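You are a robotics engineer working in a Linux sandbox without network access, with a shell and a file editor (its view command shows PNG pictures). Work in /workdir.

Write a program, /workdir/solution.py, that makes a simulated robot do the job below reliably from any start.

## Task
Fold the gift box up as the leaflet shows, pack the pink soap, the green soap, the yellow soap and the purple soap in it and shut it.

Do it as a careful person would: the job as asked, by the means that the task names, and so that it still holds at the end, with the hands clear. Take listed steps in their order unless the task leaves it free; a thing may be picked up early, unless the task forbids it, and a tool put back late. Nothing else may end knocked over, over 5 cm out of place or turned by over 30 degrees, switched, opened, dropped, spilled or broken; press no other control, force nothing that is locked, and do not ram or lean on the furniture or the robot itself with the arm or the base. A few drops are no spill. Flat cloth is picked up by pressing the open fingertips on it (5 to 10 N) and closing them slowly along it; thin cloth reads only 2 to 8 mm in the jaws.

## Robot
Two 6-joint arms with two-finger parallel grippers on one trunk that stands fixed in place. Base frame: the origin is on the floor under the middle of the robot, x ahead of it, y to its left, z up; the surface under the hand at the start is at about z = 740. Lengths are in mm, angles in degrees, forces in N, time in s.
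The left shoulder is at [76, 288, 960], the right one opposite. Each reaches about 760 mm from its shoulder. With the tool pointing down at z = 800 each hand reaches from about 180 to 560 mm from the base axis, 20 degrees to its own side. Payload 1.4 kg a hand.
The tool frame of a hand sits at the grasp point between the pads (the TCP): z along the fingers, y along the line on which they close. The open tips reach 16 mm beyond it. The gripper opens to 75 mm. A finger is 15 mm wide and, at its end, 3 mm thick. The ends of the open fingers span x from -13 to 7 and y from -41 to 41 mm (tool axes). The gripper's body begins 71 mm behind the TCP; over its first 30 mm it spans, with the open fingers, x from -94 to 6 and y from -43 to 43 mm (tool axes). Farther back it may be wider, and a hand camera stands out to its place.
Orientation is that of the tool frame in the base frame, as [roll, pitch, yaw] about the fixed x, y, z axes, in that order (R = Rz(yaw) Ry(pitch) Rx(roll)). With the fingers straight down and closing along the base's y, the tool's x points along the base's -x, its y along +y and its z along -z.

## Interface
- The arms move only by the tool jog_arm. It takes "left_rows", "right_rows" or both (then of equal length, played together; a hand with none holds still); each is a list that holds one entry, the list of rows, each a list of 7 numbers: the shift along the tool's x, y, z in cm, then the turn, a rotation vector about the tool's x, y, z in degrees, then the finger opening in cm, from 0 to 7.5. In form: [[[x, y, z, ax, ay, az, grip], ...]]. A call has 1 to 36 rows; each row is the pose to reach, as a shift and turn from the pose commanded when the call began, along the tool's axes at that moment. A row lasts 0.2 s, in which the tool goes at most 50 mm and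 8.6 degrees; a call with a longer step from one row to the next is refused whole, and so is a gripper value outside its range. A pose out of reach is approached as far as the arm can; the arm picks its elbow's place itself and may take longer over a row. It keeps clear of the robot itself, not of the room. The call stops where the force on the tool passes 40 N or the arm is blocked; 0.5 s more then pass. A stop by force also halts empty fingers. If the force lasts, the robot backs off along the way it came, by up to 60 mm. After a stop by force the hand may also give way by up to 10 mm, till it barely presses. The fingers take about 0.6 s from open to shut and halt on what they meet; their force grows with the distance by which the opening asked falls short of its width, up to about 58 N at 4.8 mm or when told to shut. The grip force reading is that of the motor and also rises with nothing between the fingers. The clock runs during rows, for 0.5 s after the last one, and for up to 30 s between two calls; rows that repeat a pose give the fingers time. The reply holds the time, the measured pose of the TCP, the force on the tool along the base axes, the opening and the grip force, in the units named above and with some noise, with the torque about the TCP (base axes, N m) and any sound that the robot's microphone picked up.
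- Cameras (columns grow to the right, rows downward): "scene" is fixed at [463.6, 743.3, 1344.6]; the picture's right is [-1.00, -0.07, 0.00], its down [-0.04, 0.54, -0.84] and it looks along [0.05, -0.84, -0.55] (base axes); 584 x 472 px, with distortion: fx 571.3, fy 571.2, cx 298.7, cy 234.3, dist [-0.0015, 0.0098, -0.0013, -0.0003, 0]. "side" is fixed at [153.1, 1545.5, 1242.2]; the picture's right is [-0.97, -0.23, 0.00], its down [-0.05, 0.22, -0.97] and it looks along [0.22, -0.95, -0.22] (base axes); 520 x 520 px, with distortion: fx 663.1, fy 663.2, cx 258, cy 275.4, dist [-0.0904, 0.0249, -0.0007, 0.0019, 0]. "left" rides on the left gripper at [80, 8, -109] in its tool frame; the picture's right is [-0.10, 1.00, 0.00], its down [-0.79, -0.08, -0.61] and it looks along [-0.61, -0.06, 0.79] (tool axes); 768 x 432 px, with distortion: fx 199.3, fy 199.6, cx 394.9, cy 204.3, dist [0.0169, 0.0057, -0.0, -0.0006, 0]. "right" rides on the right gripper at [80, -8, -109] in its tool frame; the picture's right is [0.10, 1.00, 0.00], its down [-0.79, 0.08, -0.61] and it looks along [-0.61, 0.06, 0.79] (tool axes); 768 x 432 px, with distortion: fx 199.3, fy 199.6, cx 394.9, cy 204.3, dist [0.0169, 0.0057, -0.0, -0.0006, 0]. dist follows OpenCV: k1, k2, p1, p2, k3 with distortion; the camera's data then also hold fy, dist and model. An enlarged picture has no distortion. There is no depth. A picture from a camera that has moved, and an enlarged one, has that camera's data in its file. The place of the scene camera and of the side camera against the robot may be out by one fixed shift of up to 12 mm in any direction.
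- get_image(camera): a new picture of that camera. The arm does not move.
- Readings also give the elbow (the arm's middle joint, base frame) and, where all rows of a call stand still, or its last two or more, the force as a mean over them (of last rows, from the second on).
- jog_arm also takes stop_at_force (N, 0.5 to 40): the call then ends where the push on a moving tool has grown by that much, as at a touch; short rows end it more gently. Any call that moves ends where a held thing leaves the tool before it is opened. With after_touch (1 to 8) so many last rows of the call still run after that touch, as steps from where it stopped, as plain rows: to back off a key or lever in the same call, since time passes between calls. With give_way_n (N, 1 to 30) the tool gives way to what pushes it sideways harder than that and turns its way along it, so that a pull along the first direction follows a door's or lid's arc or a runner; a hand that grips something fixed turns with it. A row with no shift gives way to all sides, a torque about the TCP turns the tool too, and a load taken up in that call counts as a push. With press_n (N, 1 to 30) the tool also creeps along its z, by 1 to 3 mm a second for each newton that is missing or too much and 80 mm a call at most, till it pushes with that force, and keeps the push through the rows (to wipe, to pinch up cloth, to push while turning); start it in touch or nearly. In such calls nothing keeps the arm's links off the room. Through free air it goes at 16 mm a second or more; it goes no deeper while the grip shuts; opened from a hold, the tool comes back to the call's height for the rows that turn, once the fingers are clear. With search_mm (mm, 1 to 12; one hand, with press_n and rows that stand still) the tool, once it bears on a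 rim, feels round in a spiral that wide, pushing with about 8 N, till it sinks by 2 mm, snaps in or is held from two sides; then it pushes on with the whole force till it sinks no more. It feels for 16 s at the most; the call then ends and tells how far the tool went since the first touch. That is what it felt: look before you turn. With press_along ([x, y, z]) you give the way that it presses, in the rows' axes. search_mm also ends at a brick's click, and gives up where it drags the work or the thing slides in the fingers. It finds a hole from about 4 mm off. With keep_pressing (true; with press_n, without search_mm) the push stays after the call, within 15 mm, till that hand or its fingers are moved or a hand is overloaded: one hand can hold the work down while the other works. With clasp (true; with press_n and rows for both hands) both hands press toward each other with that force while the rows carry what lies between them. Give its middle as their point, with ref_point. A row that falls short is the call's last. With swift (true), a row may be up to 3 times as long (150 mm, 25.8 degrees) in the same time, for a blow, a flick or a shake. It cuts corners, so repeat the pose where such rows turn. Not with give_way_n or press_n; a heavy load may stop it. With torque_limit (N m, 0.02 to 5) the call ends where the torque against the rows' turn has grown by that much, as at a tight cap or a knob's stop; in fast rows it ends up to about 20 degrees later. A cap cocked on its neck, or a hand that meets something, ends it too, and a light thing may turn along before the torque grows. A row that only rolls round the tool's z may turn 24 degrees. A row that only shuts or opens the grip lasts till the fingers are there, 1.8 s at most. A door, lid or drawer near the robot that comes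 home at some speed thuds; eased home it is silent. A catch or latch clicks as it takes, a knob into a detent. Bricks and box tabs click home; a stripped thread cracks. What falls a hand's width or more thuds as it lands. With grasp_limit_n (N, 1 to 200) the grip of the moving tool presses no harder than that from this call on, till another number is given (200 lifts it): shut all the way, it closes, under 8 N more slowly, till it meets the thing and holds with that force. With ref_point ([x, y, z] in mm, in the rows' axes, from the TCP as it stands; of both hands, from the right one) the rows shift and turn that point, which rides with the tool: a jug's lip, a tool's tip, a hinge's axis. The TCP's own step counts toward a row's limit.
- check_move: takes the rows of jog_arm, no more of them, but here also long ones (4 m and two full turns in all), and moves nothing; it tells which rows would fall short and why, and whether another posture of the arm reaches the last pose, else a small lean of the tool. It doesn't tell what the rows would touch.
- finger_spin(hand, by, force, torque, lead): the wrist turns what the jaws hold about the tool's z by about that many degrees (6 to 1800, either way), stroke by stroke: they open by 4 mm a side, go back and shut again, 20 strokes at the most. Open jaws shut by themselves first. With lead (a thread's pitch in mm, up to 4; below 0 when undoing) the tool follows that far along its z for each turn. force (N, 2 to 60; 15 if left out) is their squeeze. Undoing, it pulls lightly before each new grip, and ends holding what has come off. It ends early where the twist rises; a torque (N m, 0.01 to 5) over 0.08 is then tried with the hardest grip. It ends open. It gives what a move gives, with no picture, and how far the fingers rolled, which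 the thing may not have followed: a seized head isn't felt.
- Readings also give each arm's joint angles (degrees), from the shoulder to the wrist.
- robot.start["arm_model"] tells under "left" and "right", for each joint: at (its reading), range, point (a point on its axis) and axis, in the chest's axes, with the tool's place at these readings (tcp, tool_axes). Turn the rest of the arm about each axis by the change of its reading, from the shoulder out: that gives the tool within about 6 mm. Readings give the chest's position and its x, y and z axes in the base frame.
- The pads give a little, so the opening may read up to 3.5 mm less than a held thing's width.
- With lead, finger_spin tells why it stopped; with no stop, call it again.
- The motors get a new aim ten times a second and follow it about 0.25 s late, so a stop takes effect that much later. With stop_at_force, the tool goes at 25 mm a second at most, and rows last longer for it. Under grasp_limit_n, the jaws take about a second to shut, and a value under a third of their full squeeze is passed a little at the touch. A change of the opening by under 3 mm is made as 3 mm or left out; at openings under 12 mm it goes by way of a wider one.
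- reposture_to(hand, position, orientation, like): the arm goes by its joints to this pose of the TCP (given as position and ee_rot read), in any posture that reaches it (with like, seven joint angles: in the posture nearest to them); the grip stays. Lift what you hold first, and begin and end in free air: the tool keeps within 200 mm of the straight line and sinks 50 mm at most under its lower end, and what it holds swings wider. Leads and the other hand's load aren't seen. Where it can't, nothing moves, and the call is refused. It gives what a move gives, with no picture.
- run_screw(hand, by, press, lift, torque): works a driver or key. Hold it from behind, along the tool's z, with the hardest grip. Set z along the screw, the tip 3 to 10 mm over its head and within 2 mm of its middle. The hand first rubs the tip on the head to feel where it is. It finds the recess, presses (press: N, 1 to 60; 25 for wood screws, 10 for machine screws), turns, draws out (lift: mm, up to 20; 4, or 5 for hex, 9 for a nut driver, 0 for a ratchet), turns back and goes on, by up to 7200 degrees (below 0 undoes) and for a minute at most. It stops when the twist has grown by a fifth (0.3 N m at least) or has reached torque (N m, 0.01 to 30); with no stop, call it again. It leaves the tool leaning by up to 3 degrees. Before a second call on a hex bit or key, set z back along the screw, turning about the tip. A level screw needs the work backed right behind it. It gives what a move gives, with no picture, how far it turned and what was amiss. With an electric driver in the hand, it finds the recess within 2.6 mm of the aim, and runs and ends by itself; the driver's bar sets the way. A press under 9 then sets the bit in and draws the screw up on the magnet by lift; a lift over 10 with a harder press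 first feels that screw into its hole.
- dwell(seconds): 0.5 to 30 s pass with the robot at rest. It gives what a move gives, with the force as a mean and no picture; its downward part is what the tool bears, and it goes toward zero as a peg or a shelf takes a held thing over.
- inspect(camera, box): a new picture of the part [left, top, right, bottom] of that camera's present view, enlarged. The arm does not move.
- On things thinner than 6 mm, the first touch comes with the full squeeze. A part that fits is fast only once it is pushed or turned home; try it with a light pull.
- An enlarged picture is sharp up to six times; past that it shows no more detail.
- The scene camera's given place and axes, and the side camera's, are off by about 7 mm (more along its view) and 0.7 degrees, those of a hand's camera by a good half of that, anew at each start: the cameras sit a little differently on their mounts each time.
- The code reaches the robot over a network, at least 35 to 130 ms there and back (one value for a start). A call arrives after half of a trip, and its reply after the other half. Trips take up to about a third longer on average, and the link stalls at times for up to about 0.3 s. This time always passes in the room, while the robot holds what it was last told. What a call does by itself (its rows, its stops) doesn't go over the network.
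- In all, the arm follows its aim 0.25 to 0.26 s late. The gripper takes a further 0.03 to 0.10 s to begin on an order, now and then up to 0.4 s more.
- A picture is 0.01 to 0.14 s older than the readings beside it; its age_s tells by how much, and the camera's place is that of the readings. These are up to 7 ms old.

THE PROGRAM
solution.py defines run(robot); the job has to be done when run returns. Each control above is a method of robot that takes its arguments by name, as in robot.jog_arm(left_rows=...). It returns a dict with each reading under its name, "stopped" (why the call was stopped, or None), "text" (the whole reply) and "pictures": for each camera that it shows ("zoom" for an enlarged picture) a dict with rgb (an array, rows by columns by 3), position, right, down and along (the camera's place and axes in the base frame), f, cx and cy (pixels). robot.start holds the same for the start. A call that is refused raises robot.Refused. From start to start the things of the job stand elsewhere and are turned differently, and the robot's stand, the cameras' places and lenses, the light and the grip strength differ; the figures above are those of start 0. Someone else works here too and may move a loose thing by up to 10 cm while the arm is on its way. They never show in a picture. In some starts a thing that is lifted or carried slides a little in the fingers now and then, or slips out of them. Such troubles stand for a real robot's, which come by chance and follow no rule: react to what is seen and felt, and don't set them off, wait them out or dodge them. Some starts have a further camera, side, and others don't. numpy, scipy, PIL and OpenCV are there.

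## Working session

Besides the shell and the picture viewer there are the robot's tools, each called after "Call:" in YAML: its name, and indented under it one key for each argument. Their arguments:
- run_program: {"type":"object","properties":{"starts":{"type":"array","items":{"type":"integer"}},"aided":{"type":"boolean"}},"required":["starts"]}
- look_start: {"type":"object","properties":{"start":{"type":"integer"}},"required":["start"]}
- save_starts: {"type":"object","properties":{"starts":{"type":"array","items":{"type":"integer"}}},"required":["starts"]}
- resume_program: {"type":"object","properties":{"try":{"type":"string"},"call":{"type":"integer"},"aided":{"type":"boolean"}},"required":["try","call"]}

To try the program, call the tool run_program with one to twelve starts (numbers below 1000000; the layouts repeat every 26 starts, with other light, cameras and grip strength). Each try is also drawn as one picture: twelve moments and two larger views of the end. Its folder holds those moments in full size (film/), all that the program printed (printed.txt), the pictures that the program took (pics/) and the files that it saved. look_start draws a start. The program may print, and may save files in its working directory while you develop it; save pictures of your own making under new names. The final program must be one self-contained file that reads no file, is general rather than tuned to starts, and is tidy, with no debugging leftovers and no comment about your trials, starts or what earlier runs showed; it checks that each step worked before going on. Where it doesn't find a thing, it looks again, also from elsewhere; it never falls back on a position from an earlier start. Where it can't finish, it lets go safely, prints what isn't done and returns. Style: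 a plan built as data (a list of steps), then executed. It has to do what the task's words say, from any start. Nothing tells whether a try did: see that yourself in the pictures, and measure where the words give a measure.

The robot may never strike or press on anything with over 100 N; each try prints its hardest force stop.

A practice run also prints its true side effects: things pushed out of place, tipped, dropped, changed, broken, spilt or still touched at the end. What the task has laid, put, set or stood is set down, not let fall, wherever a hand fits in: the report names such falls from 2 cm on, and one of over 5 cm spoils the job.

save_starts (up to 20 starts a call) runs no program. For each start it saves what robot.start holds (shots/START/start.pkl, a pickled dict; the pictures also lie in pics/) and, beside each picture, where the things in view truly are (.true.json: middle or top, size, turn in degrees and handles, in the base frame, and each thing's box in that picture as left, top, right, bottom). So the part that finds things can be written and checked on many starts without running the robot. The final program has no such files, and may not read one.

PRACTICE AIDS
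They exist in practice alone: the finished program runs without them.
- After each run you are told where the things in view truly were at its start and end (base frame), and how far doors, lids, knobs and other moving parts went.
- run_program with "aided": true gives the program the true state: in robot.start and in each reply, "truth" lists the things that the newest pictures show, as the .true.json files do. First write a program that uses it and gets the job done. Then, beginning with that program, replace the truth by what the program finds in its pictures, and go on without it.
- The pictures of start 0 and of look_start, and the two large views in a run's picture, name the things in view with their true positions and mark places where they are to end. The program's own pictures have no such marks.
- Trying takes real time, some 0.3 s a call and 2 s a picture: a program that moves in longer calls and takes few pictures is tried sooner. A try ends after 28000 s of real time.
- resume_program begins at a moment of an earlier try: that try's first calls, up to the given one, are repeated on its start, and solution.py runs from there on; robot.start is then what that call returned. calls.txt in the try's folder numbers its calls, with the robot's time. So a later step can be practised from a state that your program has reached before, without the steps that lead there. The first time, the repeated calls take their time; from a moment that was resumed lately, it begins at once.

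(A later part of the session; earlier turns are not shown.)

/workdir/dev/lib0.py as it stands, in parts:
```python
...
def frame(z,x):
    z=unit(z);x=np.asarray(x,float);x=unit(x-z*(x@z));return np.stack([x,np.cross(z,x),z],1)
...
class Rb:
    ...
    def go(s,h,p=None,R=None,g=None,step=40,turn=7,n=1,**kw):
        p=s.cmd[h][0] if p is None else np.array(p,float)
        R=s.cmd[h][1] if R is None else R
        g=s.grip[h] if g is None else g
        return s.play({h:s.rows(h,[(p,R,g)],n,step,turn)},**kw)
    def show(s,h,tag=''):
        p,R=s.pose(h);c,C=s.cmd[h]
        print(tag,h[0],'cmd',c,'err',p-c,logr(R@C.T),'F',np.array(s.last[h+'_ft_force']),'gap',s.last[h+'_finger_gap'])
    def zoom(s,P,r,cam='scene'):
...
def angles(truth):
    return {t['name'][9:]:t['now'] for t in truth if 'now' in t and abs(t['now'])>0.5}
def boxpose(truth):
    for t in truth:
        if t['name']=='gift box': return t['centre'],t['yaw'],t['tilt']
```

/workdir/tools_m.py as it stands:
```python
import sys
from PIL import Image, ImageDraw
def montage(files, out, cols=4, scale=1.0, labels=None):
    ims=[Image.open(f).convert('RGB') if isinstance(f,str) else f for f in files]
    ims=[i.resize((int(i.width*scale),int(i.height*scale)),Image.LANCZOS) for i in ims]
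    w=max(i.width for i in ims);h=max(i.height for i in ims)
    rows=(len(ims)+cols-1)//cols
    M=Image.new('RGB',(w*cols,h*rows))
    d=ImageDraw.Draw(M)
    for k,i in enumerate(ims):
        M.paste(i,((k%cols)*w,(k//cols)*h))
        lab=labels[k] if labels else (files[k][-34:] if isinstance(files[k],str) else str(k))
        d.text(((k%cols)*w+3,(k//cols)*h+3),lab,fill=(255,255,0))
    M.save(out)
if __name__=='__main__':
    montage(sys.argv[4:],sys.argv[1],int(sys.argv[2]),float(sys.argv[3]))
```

Call:
run_program:
  starts: [22]
  aided: true

```text
start 22: the program ran to its end; ended at 18 s after 17 calls; force stops 0; side effects: gift box is still touched; picture: runs/006_start22/film.png
truly, at the start (base frame, mm): gift box middle [401.0, 130.0, 741.0], turned -90.0 degrees; soap middle [421.0, -88.0, 754.0], turned 79.0 degrees; gift box inside top [403.0, 130.0, 743.0], turned -90.0 degrees; soap middle [488.0, -101.0, 754.0], turned 119.0 degrees; soap middle [554.0, -113.0, 754.0], turned 159.0 degrees; soap middle [621.0, -126.0, 754.0], turned -161.0 degrees; gift box front wall middle [316.0, 130.0, 741.0], turned to -0.0 degrees (shut 90.0, open 0.0); gift box left front ear middle [314.0, 241.0, 741.0], turned to -0.0 degrees (shut 90.0, open 0.0); gift box left side middle [402.0, 241.0, 741.0], turned to -0.0 degrees (shut 90.0, open 0.0); gift box wall top middle [288.0, 130.0, 741.0], turned to -0.0 degrees (shut 90.0, open 0.0); gift box inner wall middle [261.0, 130.0, 741.0], turned to -0.0 degrees (shut 90.0, open 0.0); gift box back wall middle [487.0, 130.0, 741.0], turned to -0.0 degrees (shut 90.0, open 0.0); gift box left back ear middle [487.0, 240.0, 741.0], turned to 0.0 degrees (shut 90.0, open 0.0); gift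 box right front ear middle [314.0, 20.0, 741.0], turned to -0.0 degrees (shut 90.0, open 0.0); gift box right side middle [401.0, 19.0, 741.0], turned to -0.0 degrees (shut 90.0, open 0.0); soap tray middle [521.0, -107.0, 745.0], turned -101.0 degrees
truly, at the end (base frame, mm): gift box middle [401.0, 130.0, 741.0], turned -90.0 degrees; soap middle [421.0, -88.0, 754.0], turned 79.0 degrees; gift box inside top [403.0, 130.0, 743.0], turned -90.0 degrees; soap middle [488.0, -101.0, 754.0], turned 119.0 degrees; soap middle [554.0, -113.0, 754.0], turned 159.0 degrees; soap middle [621.0, -126.0, 754.0], turned -161.0 degrees; gift box right side middle [401.0, 19.0, 741.0], turned to 0.0 degrees (shut 90.0, open 0.0); gift box left side middle [402.0, 241.0, 741.0], turned to 0.0 degrees (shut 90.0, open 0.0); gift box back wall middle [487.0, 130.0, 741.0], turned to 0.0 degrees (shut 90.0, open 0.0); gift box front wall middle [316.0, 130.0, 741.0], turned to -0.0 degrees (shut 90.0, open 0.0); gift box right back ear middle [486.0, 19.0, 741.0], turned to 0.0 degrees (shut 90.0, open 0.0); gift box right front ear middle [314.0, 20.0, 742.0], turned to -0.0 degrees (shut 90.0, open 0.0); gift box left back ear middle [487.0, 240.0, 741.0], turned to 0.0 degrees (shut 90.0, open 0.0); gift box left front ear middle [314.0, 241.0, 742.0], turned to -0.0 degrees (shut 90.0, open 0.0); gift box wall top middle [288.0, 130.0, 741.0], turned to -0.0 degrees (shut 90.0, open 0.0); soap tray middle [521.0, -107.0, 745.0], turned -101.0 degrees
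truly, parts that move: gift box front wall turns from 90 (shut) to 0 (open) degrees: -0 at the start, -0 to -0 on the way, -0 at the end; gift box left front ear turns from 90 (shut) to 0 (open) degrees: -0 at the start, -0 to -0 on the way, -0 at the end; gift box left side turns from 90 (shut) to 0 (open) degrees: -0 at the start, -0 to -0 on the way, 0 at the end; gift box wall top turns from 90 (shut) to 0 (open) degrees: -0 at the start, -0 to -0 on the way, -0 at the end; gift box inner wall turns from 90 (shut) to 0 (open) degrees: -0 at the start, -0 to -0 on the way, -0 at the end; gift box back wall turns from 90 (shut) to 0 (open) degrees: -0 at the start, -0 to -0 on the way, 0 at the end; gift box left back ear turns from 90 (shut) to 0 (open) degrees: 0 at the start, 0 to 0 on the way, 0 at the end; gift box right front ear turns from 90 (shut) to 0 (open) degrees: -0 at the start, -0 to -0 on the way, -0 at the end
4.0], 'size': [38.0, 38.0, 20.0], 'yaw': 79.0, 'tilt': 0, 'foot_top_z': [744.0, 764.0]}, {'name': 'gift box inside', 'top': [403.0, 130.0, 743.0], 'size': [146.0, 86.0], 'yaw': -90.0}, {'name': 'soap', 'centre': [488.0, -101.0, 754.0], 'size': [38.0, 38.0, 20.0], 'yaw': 119.0, 'tilt': 0, 'foot_top_z': [744.0, 764.0]}, {'name': 'soap', 'centre': [554.0, -113.0, 754.0], 'size': [38.0, 38.0, 20.0], 'yaw': 159.0, 'tilt': 0, 'foot_top_z': [744.0, 764.0]}, {'name': 'soap', 'centre': [621.0, -126.0, 754.0], 'size': [38.0, 38.0, 20.0], 'yaw': -161.0, 'tilt': 0, 'foot_top_z': [744.0, 764.0]}, {'name': 'gift box right side', 'centre': [401.0, 19.0, 741.0], 'moves': 'turns', 'axis': [-1.0, 0.0, 0.0], 'pivot': [401.0, 44.0, 741.0], 'now': 0.0, 'shut_open': [90.0, 0.0]}, {'name': 'gift box left side', 'centre': [402.0, 241.0, 741.0], 'moves': 'turns', 'axis':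 [1.0, 0.0, 0.0], 'pivot': [402.0, 217.0, 741.0], 'now': 0.0, 'shut_open': [90.0, 0.0]}, {'name': 'gift box back wall', 'centre': [487.0, 130.0, 741.0], 'moves': 'turns', 'axis': [0.0, -1.0, 0.0], 'pivot': [463.0, 130.0, 741.0], 'now': 0.0, 'shut_open': [90.0, 0.0]}, {'name': 'gift box front wall', 'centre': [316.0, 130.0, 741.0], 'moves': 'turns', 'axis': [0.0, 1.0, 0.0], 'pivot': [340.0, 130.0, 741.0], 'now': -0.0, 'shut_open': [90.0, 0.0]}, {'name': 'gift box right back ear', 'centre': [486.0, 19.0, 741.0], 'handles': [[507.0, 24.0, 741.0]], 'moves': 'turns', 'axis': [0.0, -1.0, 0.0], 'pivot': [459.0, 19.0, 741.0], 'now': 0.0, 'shut_open': [90.0, 0.0]}, {'name': 'gift box right front ear', 'centre': [314.0, 20.0, 742.0], 'handles': [[291.0, 24.0, 741.0]], 'moves': 'turns', 'axis': [0.0, 1.0, 0.0], 'pivot': [343.0, 19.0, 742.0], 'now': -0.0, 'shut_open': [90.0, 0.0]}, {'name': 'gift box left back ear', 'centre': [487.0, 240.0, 741.0], 'handles': [[507.0, 231.0, 741.0]], 'moves': 'turns', 'axis': [0.0, -1.0, 0.0], 'pivot': [460.0, 241.0, 741.0], 'now': 0.0, 'shut_open': [90.0, 0.0]}, {'name': 'gift box left front ear', 'centre': [314.0, 241.0, 742.0], 'handles': [[291.0, 231.0, 741.0]], 'moves': 'turns', 'axis': [0.0, 1.0, 0.0], 'pivot': [343.0, 241.0, 742.0], 'now': -0.0, 'shut_open': [90.0, 0.0]}, {'name': 'gift box wall top', 'centre': [288.0, 130.0, 741.0], 'moves': 'turns', 'axis': [0.0, 1.0, 0.0], 'pivot': [292.0, 130.0, 741.0], 'now': -0.0, 'shut_open': [90.0, 0.0]}, {'name': 'soap tray', 'centre': [521.0, -107.0, 745.0], 'size': [90.0, 280.0, 11.0], 'yaw': -101.0, 'tilt': 0, 'foot_top_z': [740.0, 751.0]}]
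```

```bash
cd /workdir; cut -c1-200 runs/006_start22/printed.txt | head -16
```

```text
True
 l cmd [400. 170. 772.] err [ 0.8 -1.3  2.3] [ 0.1 -0.  -0.1] F [-0.8 -0.3  0.6] gap 0.0
 l cmd [400. 170. 768.] err [ 0.6 -1.1  3.1] [ 0.1 -0.1 -0.1] F [ 3.6 -1.4 -0.7] gap 0.0
 l cmd [400. 170. 764.] err [ 0.9 -1.2  2.3] [ 0.1 -0.1 -0.1] F [-0.7 -0.4  0.3] gap 0.0
 l cmd [400. 170. 760.] err [ 1.1 -0.8  2.6] [ 0.1 -0.1  0. ] F [ 2.2 -1.2 -0.1] gap 0.0
 l cmd [400. 170. 756.] err [ 1.  -1.2  3.8] [ 0.1 -0.1 -0.1] F [0.2 0.  2.2] gap 0.0
 l cmd [400. 170. 752.] err [ 1.  -1.1  7.3] [ 0.1 -0.1 -0.1] F [-0.9  1.6  4.9] gap 0.0
 l cmd [400. 170. 748.] err [ 0.8 -1.5 11. ] [-0.3 -0.  -0. ] F [-1.6  0.8  6.4] gap 0.0
 r cmd [400. -25. 768.] err [ 0.7 -1.2  3. ] [ 0.  -0.4 -0.3] F [-0.1 -0.5  0.5] gap 0.0
 r cmd [400. -25. 764.] err [ 1.3 -1.8  2.2] [ 0.  -0.4 -0.3] F [-0.1 -0.3  2.9] gap 0.0
 r cmd [400. -25. 760.] err [ 0.2 -1.3  1.5] [-0.2 -0.1 -0.2] F [-5.8 -2.8  1.7] gap 0.0
 r cmd [400. -25. 756.] err [ 1.8 -0.7  2.3] [ 0.  -0.4 -0.3] F [-1.  -0.1  1.6] gap 0.0
 r cmd [400. -25. 752.] err [ 1.6 -0.4  5.8] [ 0.  -0.4 -0.2] F [-0.2 -0.7  2.7] gap 0.0
 r cmd [400. -25. 748.] err [ 1.5 -0.3  9.6] [ 0.  -0.4 -0.2] F [-1.7 -2.7  4.5] gap 0.0
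[{'name': 'gift box', 'centre': [401.0, 130.0, 741.0], 'size': [173.0, 123.0, 3.0], 'yaw': -90.0, 'tilt': 0, 'foot_top_z': [740.0, 743.0]}, {'name': 'soap', 'centre': [421.0, -88.0, 754.0], 'size': [3
```

View /workdir/runs/006_start22/film.png

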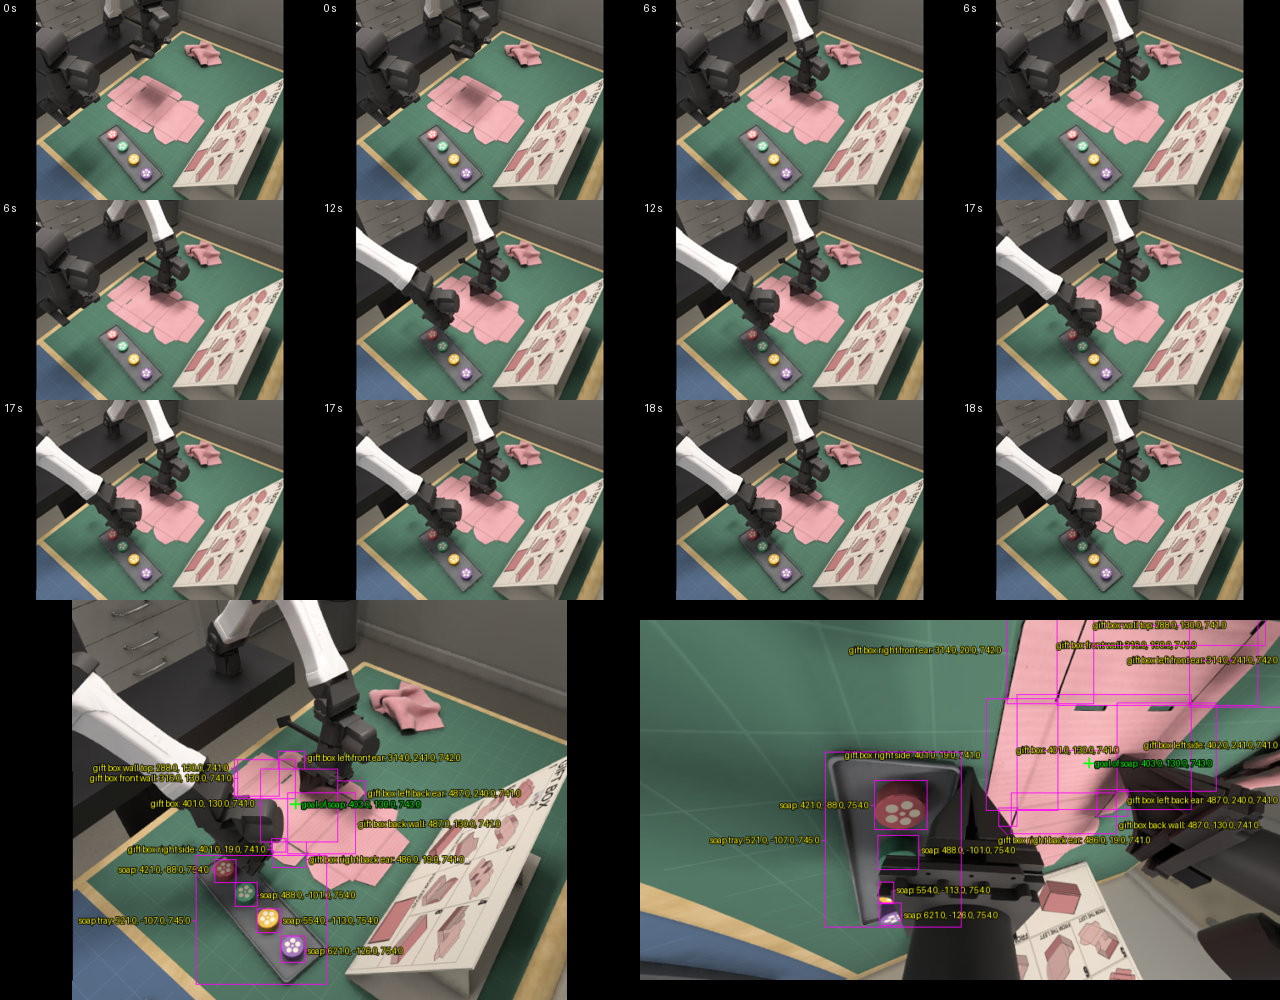

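```bash
cd /workdir; cat >> dev/lib0.py <<'E'
_logf=open('log.txt','w')
def print(*a):
    _logf.write(' '.join(str(x) for x in a)+'\n');_logf.flush()
E
cat > dev/e2.py <<'E'
def run(robot):
    b=Rb(robot)
    def st(tag,h='right'):
        T=b.last['truth'];b.show(h,tag);print('     ',angles(T),boxpose(T))
    L=frame([0,-0.35,-1],[-1,0,0])
    b.go('left',[400,170,800],L,0)
    b.go('left',[400,170,735],step=10)
    Rr=frame([0,0.36,-1],[-1,0,0])
    b.go('right',[400,-25,800],Rr,0)
    b.go('right',[400,-25,752],step=10)
    robot.get_image(camera='scene')
    for y in range(-20,5,4):
        b.go('right',[400,y,752],n=2);st('push')
    b.zoom([400,20,750],70)
    for k in range(1,8):
        b.go('right',[400,4+k,752+4*k],n=2);st('lift')
    b.zoom([400,20,750],70)
E
cat dev/lib0.py dev/e2.py > solution.py
```

```text
(no output)
```

Call:
run_program:
  starts: [22]
  aided: true

```text
start 22: the program ran to its end; ended at 22 s after 21 calls; force stops 0; side effects: gift box is still touched; picture: runs/007_start22/film.png
truly, at the start (base frame, mm): gift box middle [401.0, 130.0, 741.0], turned -90.0 degrees; soap middle [421.0, -88.0, 754.0], turned 79.0 degrees; gift box inside top [403.0, 130.0, 743.0], turned -90.0 degrees; soap middle [488.0, -101.0, 754.0], turned 119.0 degrees; soap middle [554.0, -113.0, 754.0], turned 159.0 degrees; soap middle [621.0, -126.0, 754.0], turned -161.0 degrees; gift box front wall middle [316.0, 130.0, 741.0], turned to -0.0 degrees (shut 90.0, open 0.0); gift box left front ear middle [314.0, 241.0, 741.0], turned to -0.0 degrees (shut 90.0, open 0.0); gift box left side middle [402.0, 241.0, 741.0], turned to -0.0 degrees (shut 90.0, open 0.0); gift box wall top middle [288.0, 130.0, 741.0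], turned to -0.0 degrees (shut 90.0, open 0.0); gift box inner wall middle [261.0, 130.0, 741.0], turned to -0.0 degrees (shut 90.0, open 0.0); gift box back wall middle [487.0, 130.0, 741.0], turned to -0.0 degrees (shut 90.0, open 0.0); gift box left back ear middle [487.0, 240.0, 741.0], turned to 0.0 degrees (shut 90.0, open 0.0); gift box right front ear middle [314.0, 20.0, 741.0], turned to -0.0 degrees (shut 90.0, open 0.0); gift box right side middle [401.0, 19.0, 741.0], turned to -0.0 degrees (shut 90.0, open 0.0); soap tray middle [521.0, -107.0, 745.0], turned -101.0 degrees
truly, at the end (base frame, mm): gift box middle [401.0, 130.0, 741.0], turned -90.0 degrees; soap middle [421.0, -88.0, 754.0], turned 79.0 degrees; gift box inside top [403.0, 130.0, 743.0], turned -90.0 degrees; soap middle [488.0, -101.0, 754.0], turned 119.0 degrees; soap middle [554.0, -113.0, 754.0], turned 159.0 degrees; soap middle [621.0, -126.0, 754.0], turned -161.0 degrees; gift box right side middle [401.0, 19.0, 741.0], turned to -0.0 degrees (shut 90.0, open 0.0); gift box left side middle [402.0, 241.0, 741.0], turned to 0.0 degrees (shut 90.0, open 0.0); gift box right back ear middle [486.0, 19.0, 742.0], turned to 0.0 degrees (shut 90.0, open 0.0); gift box right front ear middle [314.0, 20.0, 742.0], turned to 0.0 degrees (shut 90.0, open 0.0); gift box back wall middle [487.0, 130.0, 741.0], turned to 0.0 degrees (shut 90.0, open 0.0); gift box front wall middle [316.0, 130.0, 742.0], turned to -0.0 degrees (shut 90.0, open 0.0); gift box left back ear middle [487.0, 240.0, 741.0], turned to 0.0 degrees (shut 90.0, open 0.0); gift box left front ear middle [314.0, 241.0, 742.0], turned to -0.0 degrees (shut 90.0, open 0.0); gift box wall top middle [288.0, 130.0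, 742.0], turned to -0.0 degrees (shut 90.0, open 0.0); gift box inner wall middle [261.0, 130.0, 742.0], turned to -0.0 degrees (shut 90.0, open 0.0)
truly, parts that move: gift box front wall turns from 90 (shut) to 0 (open) degrees: -0 at the start, -0 to -0 on the way, -0 at the end; gift box left front ear turns from 90 (shut) to 0 (open) degrees: -0 at the start, -0 to -0 on the way, -0 at the end; gift box left side turns from 90 (shut) to 0 (open) degrees: -0 at the start, -0 to -0 on the way, 0 at the end; gift box wall top turns from 90 (shut) to 0 (open) degrees: -0 at the start, -0 to -0 on the way, -0 at the end; gift box inner wall turns from 90 (shut) to 0 (open) degrees: -0 at the start, -0 to -0 on the way, -0 at the end; gift box back wall turns from 90 (shut) to 0 (open) degrees: -0 at the start, -0 to -0 on the way, 0 at the end; gift box left back ear turns from 90 (shut) to 0 (open) degrees: 0 at the start, 0 to 0 on the way, 0 at the end; gift box right front ear turns from 90 (shut) to 0 (open) degrees: -0 at the start, -0 to -0 on the way, 0 at the end
```

```bash
cd /workdir; d=$(ls -d runs/* | tail -1); echo $d; cat $d/log.txt
```

```text
runs/007_start22
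push r cmd [400. -20. 752.] err [ 1.7 -3.8  5.9] [ 0.  -0.4 -0.2] F [-1.3 -1.5  2. ] gap 0.0
      {} ([401.0, 130.0, 741.0], -90.0, 0)
push r cmd [400. -16. 752.] err [-0.1 -2.5  5.9] [-0.2 -0.1 -0.1] F [-3.  -1.7  1.3] gap 0.0
      {} ([401.0, 130.0, 741.0], -90.0, 0)
push r cmd [400. -12. 752.] err [-0.8 -4.3  5.9] [-0.3  0.2 -0.2] F [-2.7 -3.9  2.3] gap 0.0
      {} ([401.0, 130.0, 741.0], -90.0, 0)
push r cmd [400.  -8. 752.] err [-0.7 -7.6  5.7] [-0.5  0.5 -0.3] F [-3.6 -5.1  4. ] gap 0.0
      {} ([401.0, 130.0, 741.0], -90.0, 0)
push r cmd [400.  -4. 752.] err [-0.1 -8.2  5.8] [-0.8  0.4 -0.5] F [-1.5 -4.1  4.1] gap 0.0
      {} ([401.0, 130.0, 741.0], -90.0, 0)
push r cmd [400.   0. 752.] err [-0.7 -6.8  5.8] [-0.9  0.4 -0.3] F [-2.7 -2.6  2.6] gap 0.0
      {} ([401.0, 130.0, 741.0], -90.0, 0)
push r cmd [400.   4. 752.] err [ 0.  -8.4  6. ] [-0.9  0.3 -0.4] F [-0.4 -4.1  3.5] gap 0.0
      {} ([401.0, 130.0, 741.0], -90.0, 0)
lift r cmd [400.   5. 756.] err [ 0.1 -9.3  2.3] [-1.   0.3 -0.4] F [-2.2 -4.6  1.3] gap 0.0
      {} ([401.0, 130.0, 741.0], -90.0, 0)
lift r cmd [400.   6. 760.] err [  0.2 -10.4  -0.9] [-1.   0.4 -0.4] F [-1.  -3.1 -0.6] gap 0.0
      {} ([401.0, 130.0, 741.0], -90.0, 0)
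lift r cmd [400.   7. 764.] err [ -2.  -11.1  -4.3] [-1.6  0.6 -0.3] F [-0.3 -3.2 -0.4] gap 0.0
      {} ([401.0, 130.0, 741.0], -90.0, 0)
lift r cmd [400.   8. 768.] err [-3.6 -5.9 -5.8] [-1.4  0.6  0. ] F [-0.1  1.3 -0.1] gap 0.0
      {} ([401.0, 130.0, 741.0], -90.0, 0)
lift r cmd [400.   9. 772.] err [-1.1 -4.4 -6.8] [-1.1  0.1 -0.2] F [ 0.8  0.1 -1.6] gap 0.0
      {} ([401.0, 130.0, 741.0], -90.0, 0)
lift r cmd [400.  10. 776.] err [ 0.2 -3.7 -6.5] [-0.9 -0.1 -0.2] F [ 0.   0.  -0.8] gap 0.0
      {} ([401.0, 130.0, 741.0], -90.0, 0)
lift r cmd [400.  11. 780.] err [ 0.7 -4.2 -5.6] [-0.8 -0.2 -0.2] F [-0.3  0.3 -0.8] gap 0.0
      {} ([401.0, 130.0, 741.0], -90.0, 0)
```

```bash
cd /workdir; cat > lastz.sh <<'E'
#!/bin/bash
# usage: lastz.sh pattern cols scale [run]
d=${4:-$(ls -d runs/* | tail -1)}
python3 tools_m.py tmp/a.png ${2:-3} ${3:-1} $(ls $d/pics/*.png | grep -v /000_ | grep -E "$1")
E
chmod +x lastz.sh; ./lastz.sh zoom 2 1
```

```text
(no output)
```

View /workdir/tmp/a.png

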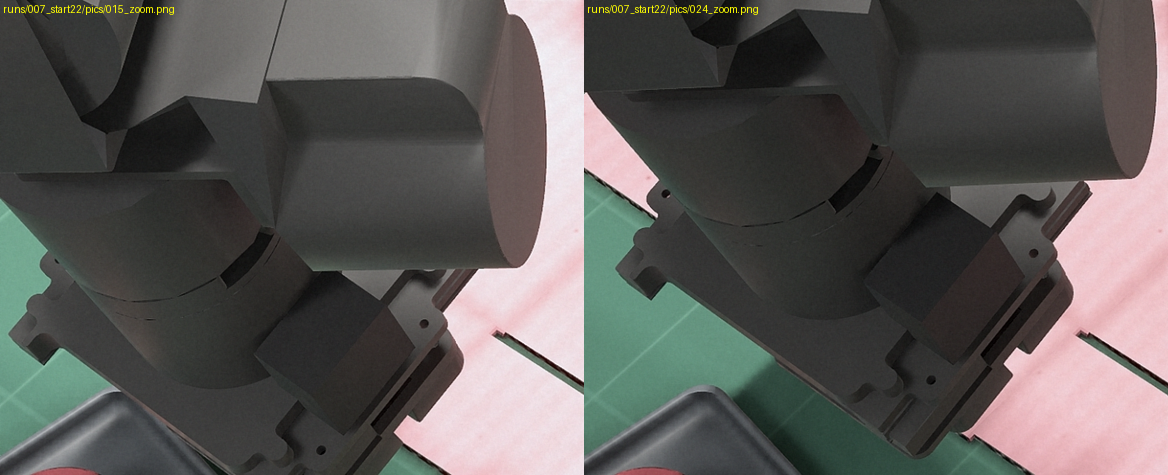

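```bash
cd /workdir; cat > dev/e2.py <<'E'
def run(robot):
    b=Rb(robot)
    def st(tag,h='right'):
        T=b.last['truth'];b.show(h,tag+' '+str(angles(T))+str(boxpose(T)))
    def z(): robot.inspect(camera='right',box=[330,150,470,230])
    L=frame([0,-0.35,-1],[-1,0,0])
    b.go('left',[400,170,800],L,0)
    b.go('left',[400,170,730],step=10)
    Rr=frame([0,0.8,-1],[-1,0,0]);zz=Rr[:,2]*16
    b.go('right',np.array([400,-25,790])-zz,Rr,0)
    b.go('right',np.array([400,-25,740])-zz,step=10)
    z()
    for y in range(-15,20,5):
        b.go('right',np.array([400,y,741])-zz,n=2);st('push')
        if y in (0,15):z()
    for k in range(1,10):
        b.go('right',np.array([400,15+k,741+3*k])-zz,n=2);st('lift')
        if k in (3,6,9):z()
E
cat dev/lib0.py dev/e2.py > solution.py
```

```text
(no output)
```

Call:
run_program:
  starts: [22]
  aided: true

```text
start 22: the program ran to its end; ended at 25 s after 26 calls; force stops 0; side effects: gift box is still touched; picture: runs/008_start22/film.png
truly, at the start (base frame, mm): gift box middle [401.0, 130.0, 741.0], turned -90.0 degrees; soap middle [421.0, -88.0, 754.0], turned 79.0 degrees; gift box inside top [403.0, 130.0, 743.0], turned -90.0 degrees; soap middle [488.0, -101.0, 754.0], turned 119.0 degrees; soap middle [554.0, -113.0, 754.0], turned 159.0 degrees; soap middle [621.0, -126.0, 754.0], turned -161.0 degrees; gift box front wall middle [316.0, 130.0, 741.0], turned to -0.0 degrees (shut 90.0, open 0.0); gift box left front ear middle [314.0, 241.0, 741.0], turned to -0.0 degrees (shut 90.0, open 0.0); gift box left side middle [402.0, 241.0, 741.0], turned to -0.0 degrees (shut 90.0, open 0.0); gift box wall top middle [288.0, 130.0, 741.0], turned to -0.0 degrees (shut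 90.0, open 0.0); gift box inner wall middle [261.0, 130.0, 741.0], turned to -0.0 degrees (shut 90.0, open 0.0); gift box back wall middle [487.0, 130.0, 741.0], turned to -0.0 degrees (shut 90.0, open 0.0); gift box left back ear middle [487.0, 240.0, 741.0], turned to 0.0 degrees (shut 90.0, open 0.0); gift box right front ear middle [314.0, 20.0, 741.0], turned to -0.0 degrees (shut 90.0, open 0.0); gift box right side middle [401.0, 19.0, 741.0], turned to -0.0 degrees (shut 90.0, open 0.0); soap tray middle [521.0, -107.0, 745.0], turned -101.0 degrees
truly, at the end (base frame, mm): gift box middle [401.0, 130.0, 741.0], turned -90.0 degrees; soap middle [421.0, -88.0, 754.0], turned 79.0 degrees; gift box inside top [403.0, 130.0, 743.0], turned -90.0 degrees; soap middle [488.0, -101.0, 754.0], turned 119.0 degrees; soap middle [554.0, -113.0, 754.0], turned 159.0 degrees; soap middle [621.0, -126.0, 754.0], turned -161.0 degrees; gift box right side middle [401.0, 19.0, 741.0], turned to -0.0 degrees (shut 90.0, open 0.0); gift box left side middle [402.0, 241.0, 741.0], turned to 0.0 degrees (shut 90.0, open 0.0); gift box right back ear middle [486.0, 19.0, 742.0], turned to 0.0 degrees (shut 90.0, open 0.0); gift box right front ear middle [314.0, 20.0, 742.0], turned to 0.0 degrees (shut 90.0, open 0.0); gift box back wall middle [487.0, 130.0, 741.0], turned to 0.0 degrees (shut 90.0, open 0.0); gift box front wall middle [316.0, 130.0, 742.0], turned to -0.0 degrees (shut 90.0, open 0.0); gift box left back ear middle [487.0, 240.0, 741.0], turned to 0.0 degrees (shut 90.0, open 0.0); gift box left front ear middle [314.0, 241.0, 742.0], turned to -0.0 degrees (shut 90.0, open 0.0); gift box wall top middle [288.0, 130.0, 742.0], turned to -0.0 degrees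 (shut 90.0, open 0.0); gift box inner wall middle [261.0, 130.0, 742.0], turned to -0.0 degrees (shut 90.0, open 0.0)
truly, parts that move: gift box front wall turns from 90 (shut) to 0 (open) degrees: -0 at the start, -0 to -0 on the way, -0 at the end; gift box left front ear turns from 90 (shut) to 0 (open) degrees: -0 at the start, -0 to -0 on the way, -0 at the end; gift box left side turns from 90 (shut) to 0 (open) degrees: -0 at the start, -0 to -0 on the way, 0 at the end; gift box wall top turns from 90 (shut) to 0 (open) degrees: -0 at the start, -0 to -0 on the way, -0 at the end; gift box inner wall turns from 90 (shut) to 0 (open) degrees: -0 at the start, -0 to -0 on the way, -0 at the end; gift box back wall turns from 90 (shut) to 0 (open) degrees: -0 at the start, -0 to -0 on the way, 0 at the end; gift box left back ear turns from 90 (shut) to 0 (open) degrees: 0 at the start, 0 to 0 on the way, 0 at the end; gift box right front ear turns from 90 (shut) to 0 (open) degrees: -0 at the start, -0 to -0 on the way, 0 at the end
```

```bash
cd /workdir; d=$(ls -d runs/* | tail -1); echo $d; cat $d/log.txt; ./lastz.sh zoom 3 0.8
```

```text
runs/008_start22
push {}([401.0, 130.0, 741.0], -90.0, 0) r cmd [400.  -25.  753.5] err [ 0.5 -1.2  4.7] [ 0.4 -0.1 -0.2] F [-1.2 -0.5  1.3] gap 0.0
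push {}([401.0, 130.0, 741.0], -90.0, 0) r cmd [400.  -20.  753.5] err [ 0.4 -2.8  4. ] [ 0.4 -0.  -0.3] F [-1.3 -1.9  2.4] gap 0.0
push {}([401.0, 130.0, 741.0], -90.0, 0) r cmd [400.  -15.  753.5] err [ 0.5 -1.8  4.7] [ 0.4 -0.  -0.3] F [-2.5 -2.4  1.2] gap 0.0
push {}([401.0, 130.0, 741.0], -90.0, 0) r cmd [400.  -10.  753.5] err [ 0.6 -3.2  4.1] [ 0.3 -0.  -0.4] F [-2.6 -2.1  2.2] gap 0.0
push {}([401.0, 130.0, 741.0], -90.0, 0) r cmd [400.   -5.  753.5] err [ 1.2 -6.   4. ] [ 0.   0.3 -0.6] F [-2.8 -5.6  4.1] gap 0.0
push {}([401.0, 130.0, 741.0], -90.0, 0) r cmd [400.    0.  753.5] err [  1.1 -10.5   4.4] [-0.6  0.8 -0.9] F [-2.5 -6.2  3.8] gap 0.0
push {}([401.0, 130.0, 741.0], -90.0, 0) r cmd [400.    5.  753.5] err [  1.2 -15.    4.5] [-1.2  1.1 -1. ] F [-2.  -7.4  5.1] gap 0.0
lift {}([401.0, 130.0, 741.0], -90.0, 0) r cmd [400.    6.  756.5] err [  1.3 -15.6   1.7] [-1.4  1.2 -1.1] F [ 2.4 -5.9  1.4] gap 0.0
lift {}([401.0, 130.0, 741.0], -90.0, 0) r cmd [400.    7.  759.5] err [  1.3 -16.5  -1.3] [-1.6  1.2 -1.1] F [-1.3 -6.8  2.5] gap 0.0
lift {}([401.0, 130.0, 741.0], -90.0, 0) r cmd [400.    8.  762.5] err [  1.4 -17.4  -4.1] [-1.9  1.2 -1.1] F [-0.9 -7.3  1.9] gap 0.0
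lift {}([401.0, 130.0, 741.0], -90.0, 0) r cmd [400.    9.  765.5] err [  1.3 -18.1  -6.8] [-2.5  0.9 -1.2] F [ 0.9 -6.7  1.4] gap 0.0
lift {}([401.0, 130.0, 741.0], -90.0, 0) r cmd [400.   10.  768.5] err [  1.3 -18.9  -9.6] [-3.   0.8 -1.2] F [-0.3 -6.   0.3] gap 0.0
lift {}([401.0, 130.0, 741.0], -90.0, 0) r cmd [400.   11.  771.5] err [ -1.3 -19.6 -11.7] [-3.2  1.4 -1.2] F [-0.1 -5.   2.3] gap 0.0
lift {}([401.0, 130.0, 741.0], -90.0, 0) r cmd [400.   12.  774.5] err [-4.3 -7.  -8.3] [-1.9  0.7  0. ] F [-3.3 -1.9  1.2] gap 0.0
lift {}([401.0, 130.0, 741.0], -90.0, 0) r cmd [400.   13.  777.5] err [-2.  -5.2 -7.3] [-1.3  0.5 -0.1] F [-0.4 -0.4 -0.6] gap 0.0
lift {}([401.0, 130.0, 741.0], -90.0, 0) r cmd [400.   14.  780.5] err [ 0.  -3.9 -6.3] [-1.   0.1 -0.2] F [-3.4 -3.1  1. ] gap 0.0
```

View /workdir/tmp/a.png

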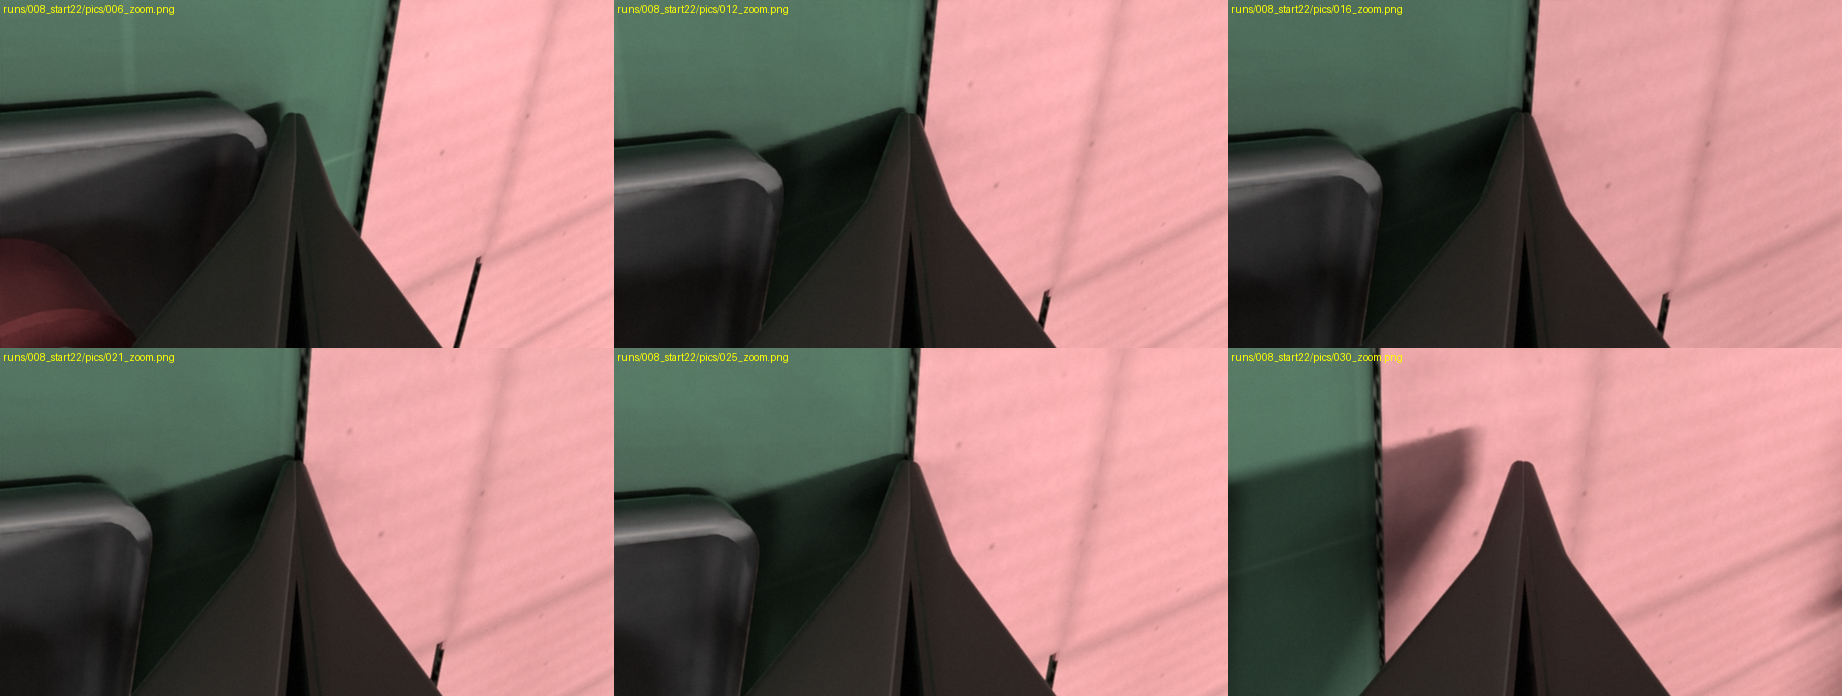

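```bash
cd /workdir; cat > dev/e2.py <<'E'
def run(robot):
    b=Rb(robot)
    def st(tag,h='right'):
        T=b.last['truth'];b.show(h,tag+' '+str(angles(T))+str(boxpose(T)))
    def z(): robot.inspect(camera='right',box=[250,110,530,270])
    L=frame([0,-0.35,-1],[-1,0,0])
    b.go('left',[400,170,800],L,0)
    b.go('left',[400,170,730],step=10)
    Rr=frame([0,0.3,-1],[-1,0,0]);zz=Rr@[0,-25,16]
    b.go('right',np.array([400,-20,790])-zz,Rr,50)
    b.go('right',np.array([400,-20,740])-zz,step=10)
    z()
    for y in range(-5,20,10):
        b.go('right',np.array([400,y,740])-zz,n=2);st('push')
    z()
    for k in range(1,13):
        a=np.radians(k*6)
        b.go('right',np.array([400,15+48*(1-np.cos(a)),740+52*np.sin(a)])-zz,n=2);st('lift')
        if k in (3,5,8,12):z()
E
cat dev/lib0.py dev/e2.py > solution.py
```

```text
(no output)
```

Call:
run_program:
  starts: [22]
  aided: true

```text
start 22: the program ran to its end; ended at 24 s after 25 calls; force stops 0; side effects: gift box is still touched; picture: runs/009_start22/film.png
truly, at the start (base frame, mm): gift box middle [401.0, 130.0, 741.0], turned -90.0 degrees; soap middle [421.0, -88.0, 754.0], turned 79.0 degrees; gift box inside top [403.0, 130.0, 743.0], turned -90.0 degrees; soap middle [488.0, -101.0, 754.0], turned 119.0 degrees; soap middle [554.0, -113.0, 754.0], turned 159.0 degrees; soap middle [621.0, -126.0, 754.0], turned -161.0 degrees; gift box front wall middle [316.0, 130.0, 741.0], turned to -0.0 degrees (shut 90.0, open 0.0); gift box left front ear middle [314.0, 241.0, 741.0], turned to -0.0 degrees (shut 90.0, open 0.0); gift box left side middle [402.0, 241.0, 741.0], turned to -0.0 degrees (shut 90.0, open 0.0); gift box wall top middle [288.0, 130.0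, 741.0], turned to -0.0 degrees (shut 90.0, open 0.0); gift box inner wall middle [261.0, 130.0, 741.0], turned to -0.0 degrees (shut 90.0, open 0.0); gift box back wall middle [487.0, 130.0, 741.0], turned to -0.0 degrees (shut 90.0, open 0.0); gift box left back ear middle [487.0, 240.0, 741.0], turned to 0.0 degrees (shut 90.0, open 0.0); gift box right front ear middle [314.0, 20.0, 741.0], turned to -0.0 degrees (shut 90.0, open 0.0); gift box right side middle [401.0, 19.0, 741.0], turned to -0.0 degrees (shut 90.0, open 0.0); soap tray middle [521.0, -107.0, 745.0], turned -101.0 degrees
truly, at the end (base frame, mm): gift box middle [401.0, 130.0, 741.0], turned -90.0 degrees; soap middle [421.0, -88.0, 754.0], turned 79.0 degrees; gift box inside top [403.0, 130.0, 743.0], turned -90.0 degrees; soap middle [488.0, -101.0, 754.0], turned 119.0 degrees; soap middle [554.0, -113.0, 754.0], turned 159.0 degrees; soap middle [621.0, -126.0, 754.0], turned -161.0 degrees; gift box left side middle [402.0, 240.0, 741.0], turned to 0.0 degrees (shut 90.0, open 0.0); gift box right side middle [401.0, 19.0, 742.0], turned to 0.5 degrees (shut 90.0, open 0.0); gift box back wall middle [487.0, 129.0, 741.0], turned to 0.0 degrees (shut 90.0, open 0.0); gift box front wall middle [316.0, 130.0, 742.0], turned to -0.0 degrees (shut 90.0, open 0.0); gift box left back ear middle [487.0, 240.0, 741.0], turned to 0.0 degrees (shut 90.0, open 0.0); gift box left front ear middle [314.0, 241.0, 742.0], turned to -0.0 degrees (shut 90.0, open 0.0); gift box right back ear middle [486.0, 19.0, 742.0], turned to 0.0 degrees (shut 90.0, open 0.0); gift box right front ear middle [314.0, 20.0, 742.0], turned to -0.0 degrees (shut 90.0, open 0.0); gift box wall top middle [288.0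, 130.0, 742.0], turned to -0.0 degrees (shut 90.0, open 0.0); gift box inner wall middle [261.0, 130.0, 742.0], turned to -0.0 degrees (shut 90.0, open 0.0)
truly, parts that move: gift box front wall turns from 90 (shut) to 0 (open) degrees: -0 at the start, -0 to -0 on the way, -0 at the end; gift box left front ear turns from 90 (shut) to 0 (open) degrees: -0 at the start, -0 to -0 on the way, -0 at the end; gift box left side turns from 90 (shut) to 0 (open) degrees: -0 at the start, -0 to -0 on the way, 0 at the end; gift box wall top turns from 90 (shut) to 0 (open) degrees: -0 at the start, -0 to -0 on the way, -0 at the end; gift box inner wall turns from 90 (shut) to 0 (open) degrees: -0 at the start, -0 to -0 on the way, -0 at the end; gift box back wall turns from 90 (shut) to 0 (open) degrees: -0 at the start, -0 to -0 on the way, 0 at the end; gift box left back ear turns from 90 (shut) to 0 (open) degrees: 0 at the start, 0 to 0 on the way, 0 at the end; gift box right front ear turns from 90 (shut) to 0 (open) degrees: -0 at the start, -0 to -0 on the way, -0 at the end
```

```bash
cd /workdir; d=$(ls -d runs/* | tail -1); echo $d; cat $d/log.txt; ./lastz.sh zoom 3 0.7
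```

```text
runs/009_start22
push {}([401.0, 130.0, 741.0], -90.0, 0) r cmd [400.   14.3 762.5] err [ 1.8 -2.   2.3] [ 0.  -0.4 -0.2] F [-3.  -2.2  1.1] gap 50.0
push {}([401.0, 130.0, 741.0], -90.0, 0) r cmd [400.   24.3 762.5] err [ 2.1 -2.2  2.7] [ 0.  -0.4 -0.2] F [ 0.8 -0.4  0.4] gap 50.0
push {}([401.0, 130.0, 741.0], -90.0, 0) r cmd [400.   34.3 762.5] err [  2.1 -11.1   1.6] [-1.5 -0.1 -0.5] F [-6.1 -6.9  2.4] gap 50.0
lift {'right side': 1.2}([401.0, 130.0, 741.0], -90.0, 0) r cmd [400.   34.6 767.9] err [  2.1 -10.9  -2.3] [-1.5 -0.1 -0.5] F [-1.1 -3.7 -0.1] gap 50.2
lift {'right side': 0.9}([401.0, 130.0, 741.0], -90.0, 0) r cmd [400.   35.4 773.3] err [  1.1 -11.2  -5.3] [-1.8  0.1 -0.4] F [-1.1 -3.   0.6] gap 50.0
lift {}([401.0, 130.0, 741.0], -90.0, 0) r cmd [400.   36.7 778.6] err [-0.2 -4.6 -6.9] [-1.   0.  -0.1] F [-0.4  0.2 -1.3] gap 50.0
lift {}([401.0, 130.0, 741.0], -90.0, 0) r cmd [400.   38.5 783.7] err [ 0.9 -5.1 -5.9] [-0.9 -0.2 -0.2] F [-1.5 -1.5  0. ] gap 50.0
lift {}([401.0, 130.0, 741.0], -90.0, 0) r cmd [400.   40.8 788.5] err [ 0.9 -3.6 -5.4] [-0.7 -0.2 -0.3] F [ 0.  -1.3 -0.9] gap 50.0
lift {}([401.0, 130.0, 741.0], -90.0, 0) r cmd [400.   43.5 793.1] err [ 0.9 -4.  -5.2] [-0.7 -0.2 -0.3] F [ 2.9  2.1 -1. ] gap 50.0
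lift {}([401.0, 130.0, 741.0], -90.0, 0) r cmd [400.   46.7 797.3] err [ 1.3 -4.4 -4.3] [-0.6 -0.2 -0.2] F [-0.7  0.1 -0.7] gap 50.0
lift {}([401.0, 130.0, 741.0], -90.0, 0) r cmd [400.   50.2 801.2] err [ 1.9 -2.1 -1.1] [-0.3 -0.5 -0.2] F [ 4.5  2.3 -0.9] gap 50.0
lift {}([401.0, 130.0, 741.0], -90.0, 0) r cmd [400.   54.1 804.6] err [ 1.9 -1.6  0.3] [-0.2 -0.6 -0.2] F [-1.3 -1.9 -0.6] gap 50.0
lift {}([401.0, 130.0, 741.0], -90.0, 0) r cmd [400.   58.3 807.5] err [ 1.3 -1.3  1.2] [-0.1 -0.6 -0.2] F [-7.2 -6.3  0.9] gap 50.0
lift {}([401.0, 130.0, 741.0], -90.0, 0) r cmd [400.   62.8 810. ] err [ 2.  -1.6  1.7] [-0.  -0.5 -0.2] F [-3.1 -3.1  0.3] gap 50.0
lift {}([401.0, 130.0, 741.0], -90.0, 0) r cmd [400.   67.5 812. ] err [ 1.9 -2.   1.8] [ 0.1 -0.6 -0.2] F [-2.2 -2.8  0.6] gap 50.0
```

View /workdir/tmp/a.png

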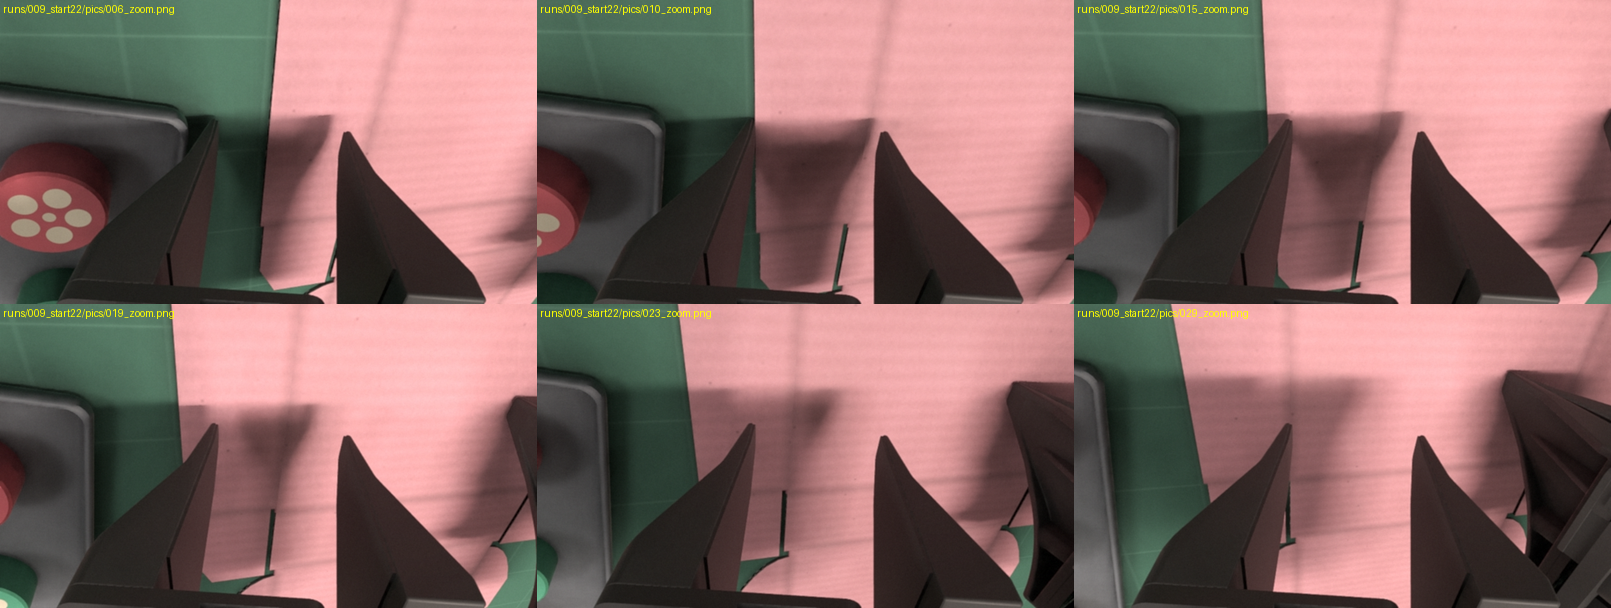

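```bash
cd /workdir; cat > dev/e2.py <<'E'
def run(robot):
    b=Rb(robot)
    def st(tag,h='right'):
        T=b.last['truth'];b.show(h,tag+' '+str(angles(T))+str(boxpose(T)))
    def z(): robot.inspect(camera='right',box=[250,110,530,270])
    L=frame([0,-0.35,-1],[-1,0,0])
    b.go('left',[400,150,800],L,0)
    b.go('left',[400,150,715],step=10)
    first=True
    for al,push in [(0,20),(8,20),(17,20),(25,20),(35,20),(45,20),(8,30),(17,30),(25,30),(17,12)]:
        Rr=frame([0,np.tan(np.radians(al)),-1],[-1,0,0]);zz=Rr@[0,-25,16]
        e=boxpose(b.last['truth'])[0][1]-134.5+8
        b.go('right',np.array([400,e-18,790])-zz,Rr,50)
        b.go('right',np.array([400,e-18,735])-zz,step=10)
        if first:z();first=False
        b.go('right',np.array([400,e+push,736])-zz,step=8);st(f'push {al} {push}')
        b.go('right',np.array([400,e+push+2,740+20])-zz,step=12);st('   lift')
        if angles(b.last['truth']):z()
        b.go('right',np.array([400,e-25,765])-zz,step=20);st('   off')
E
cat dev/lib0.py dev/e2.py > solution.py
```

```text
(no output)
```

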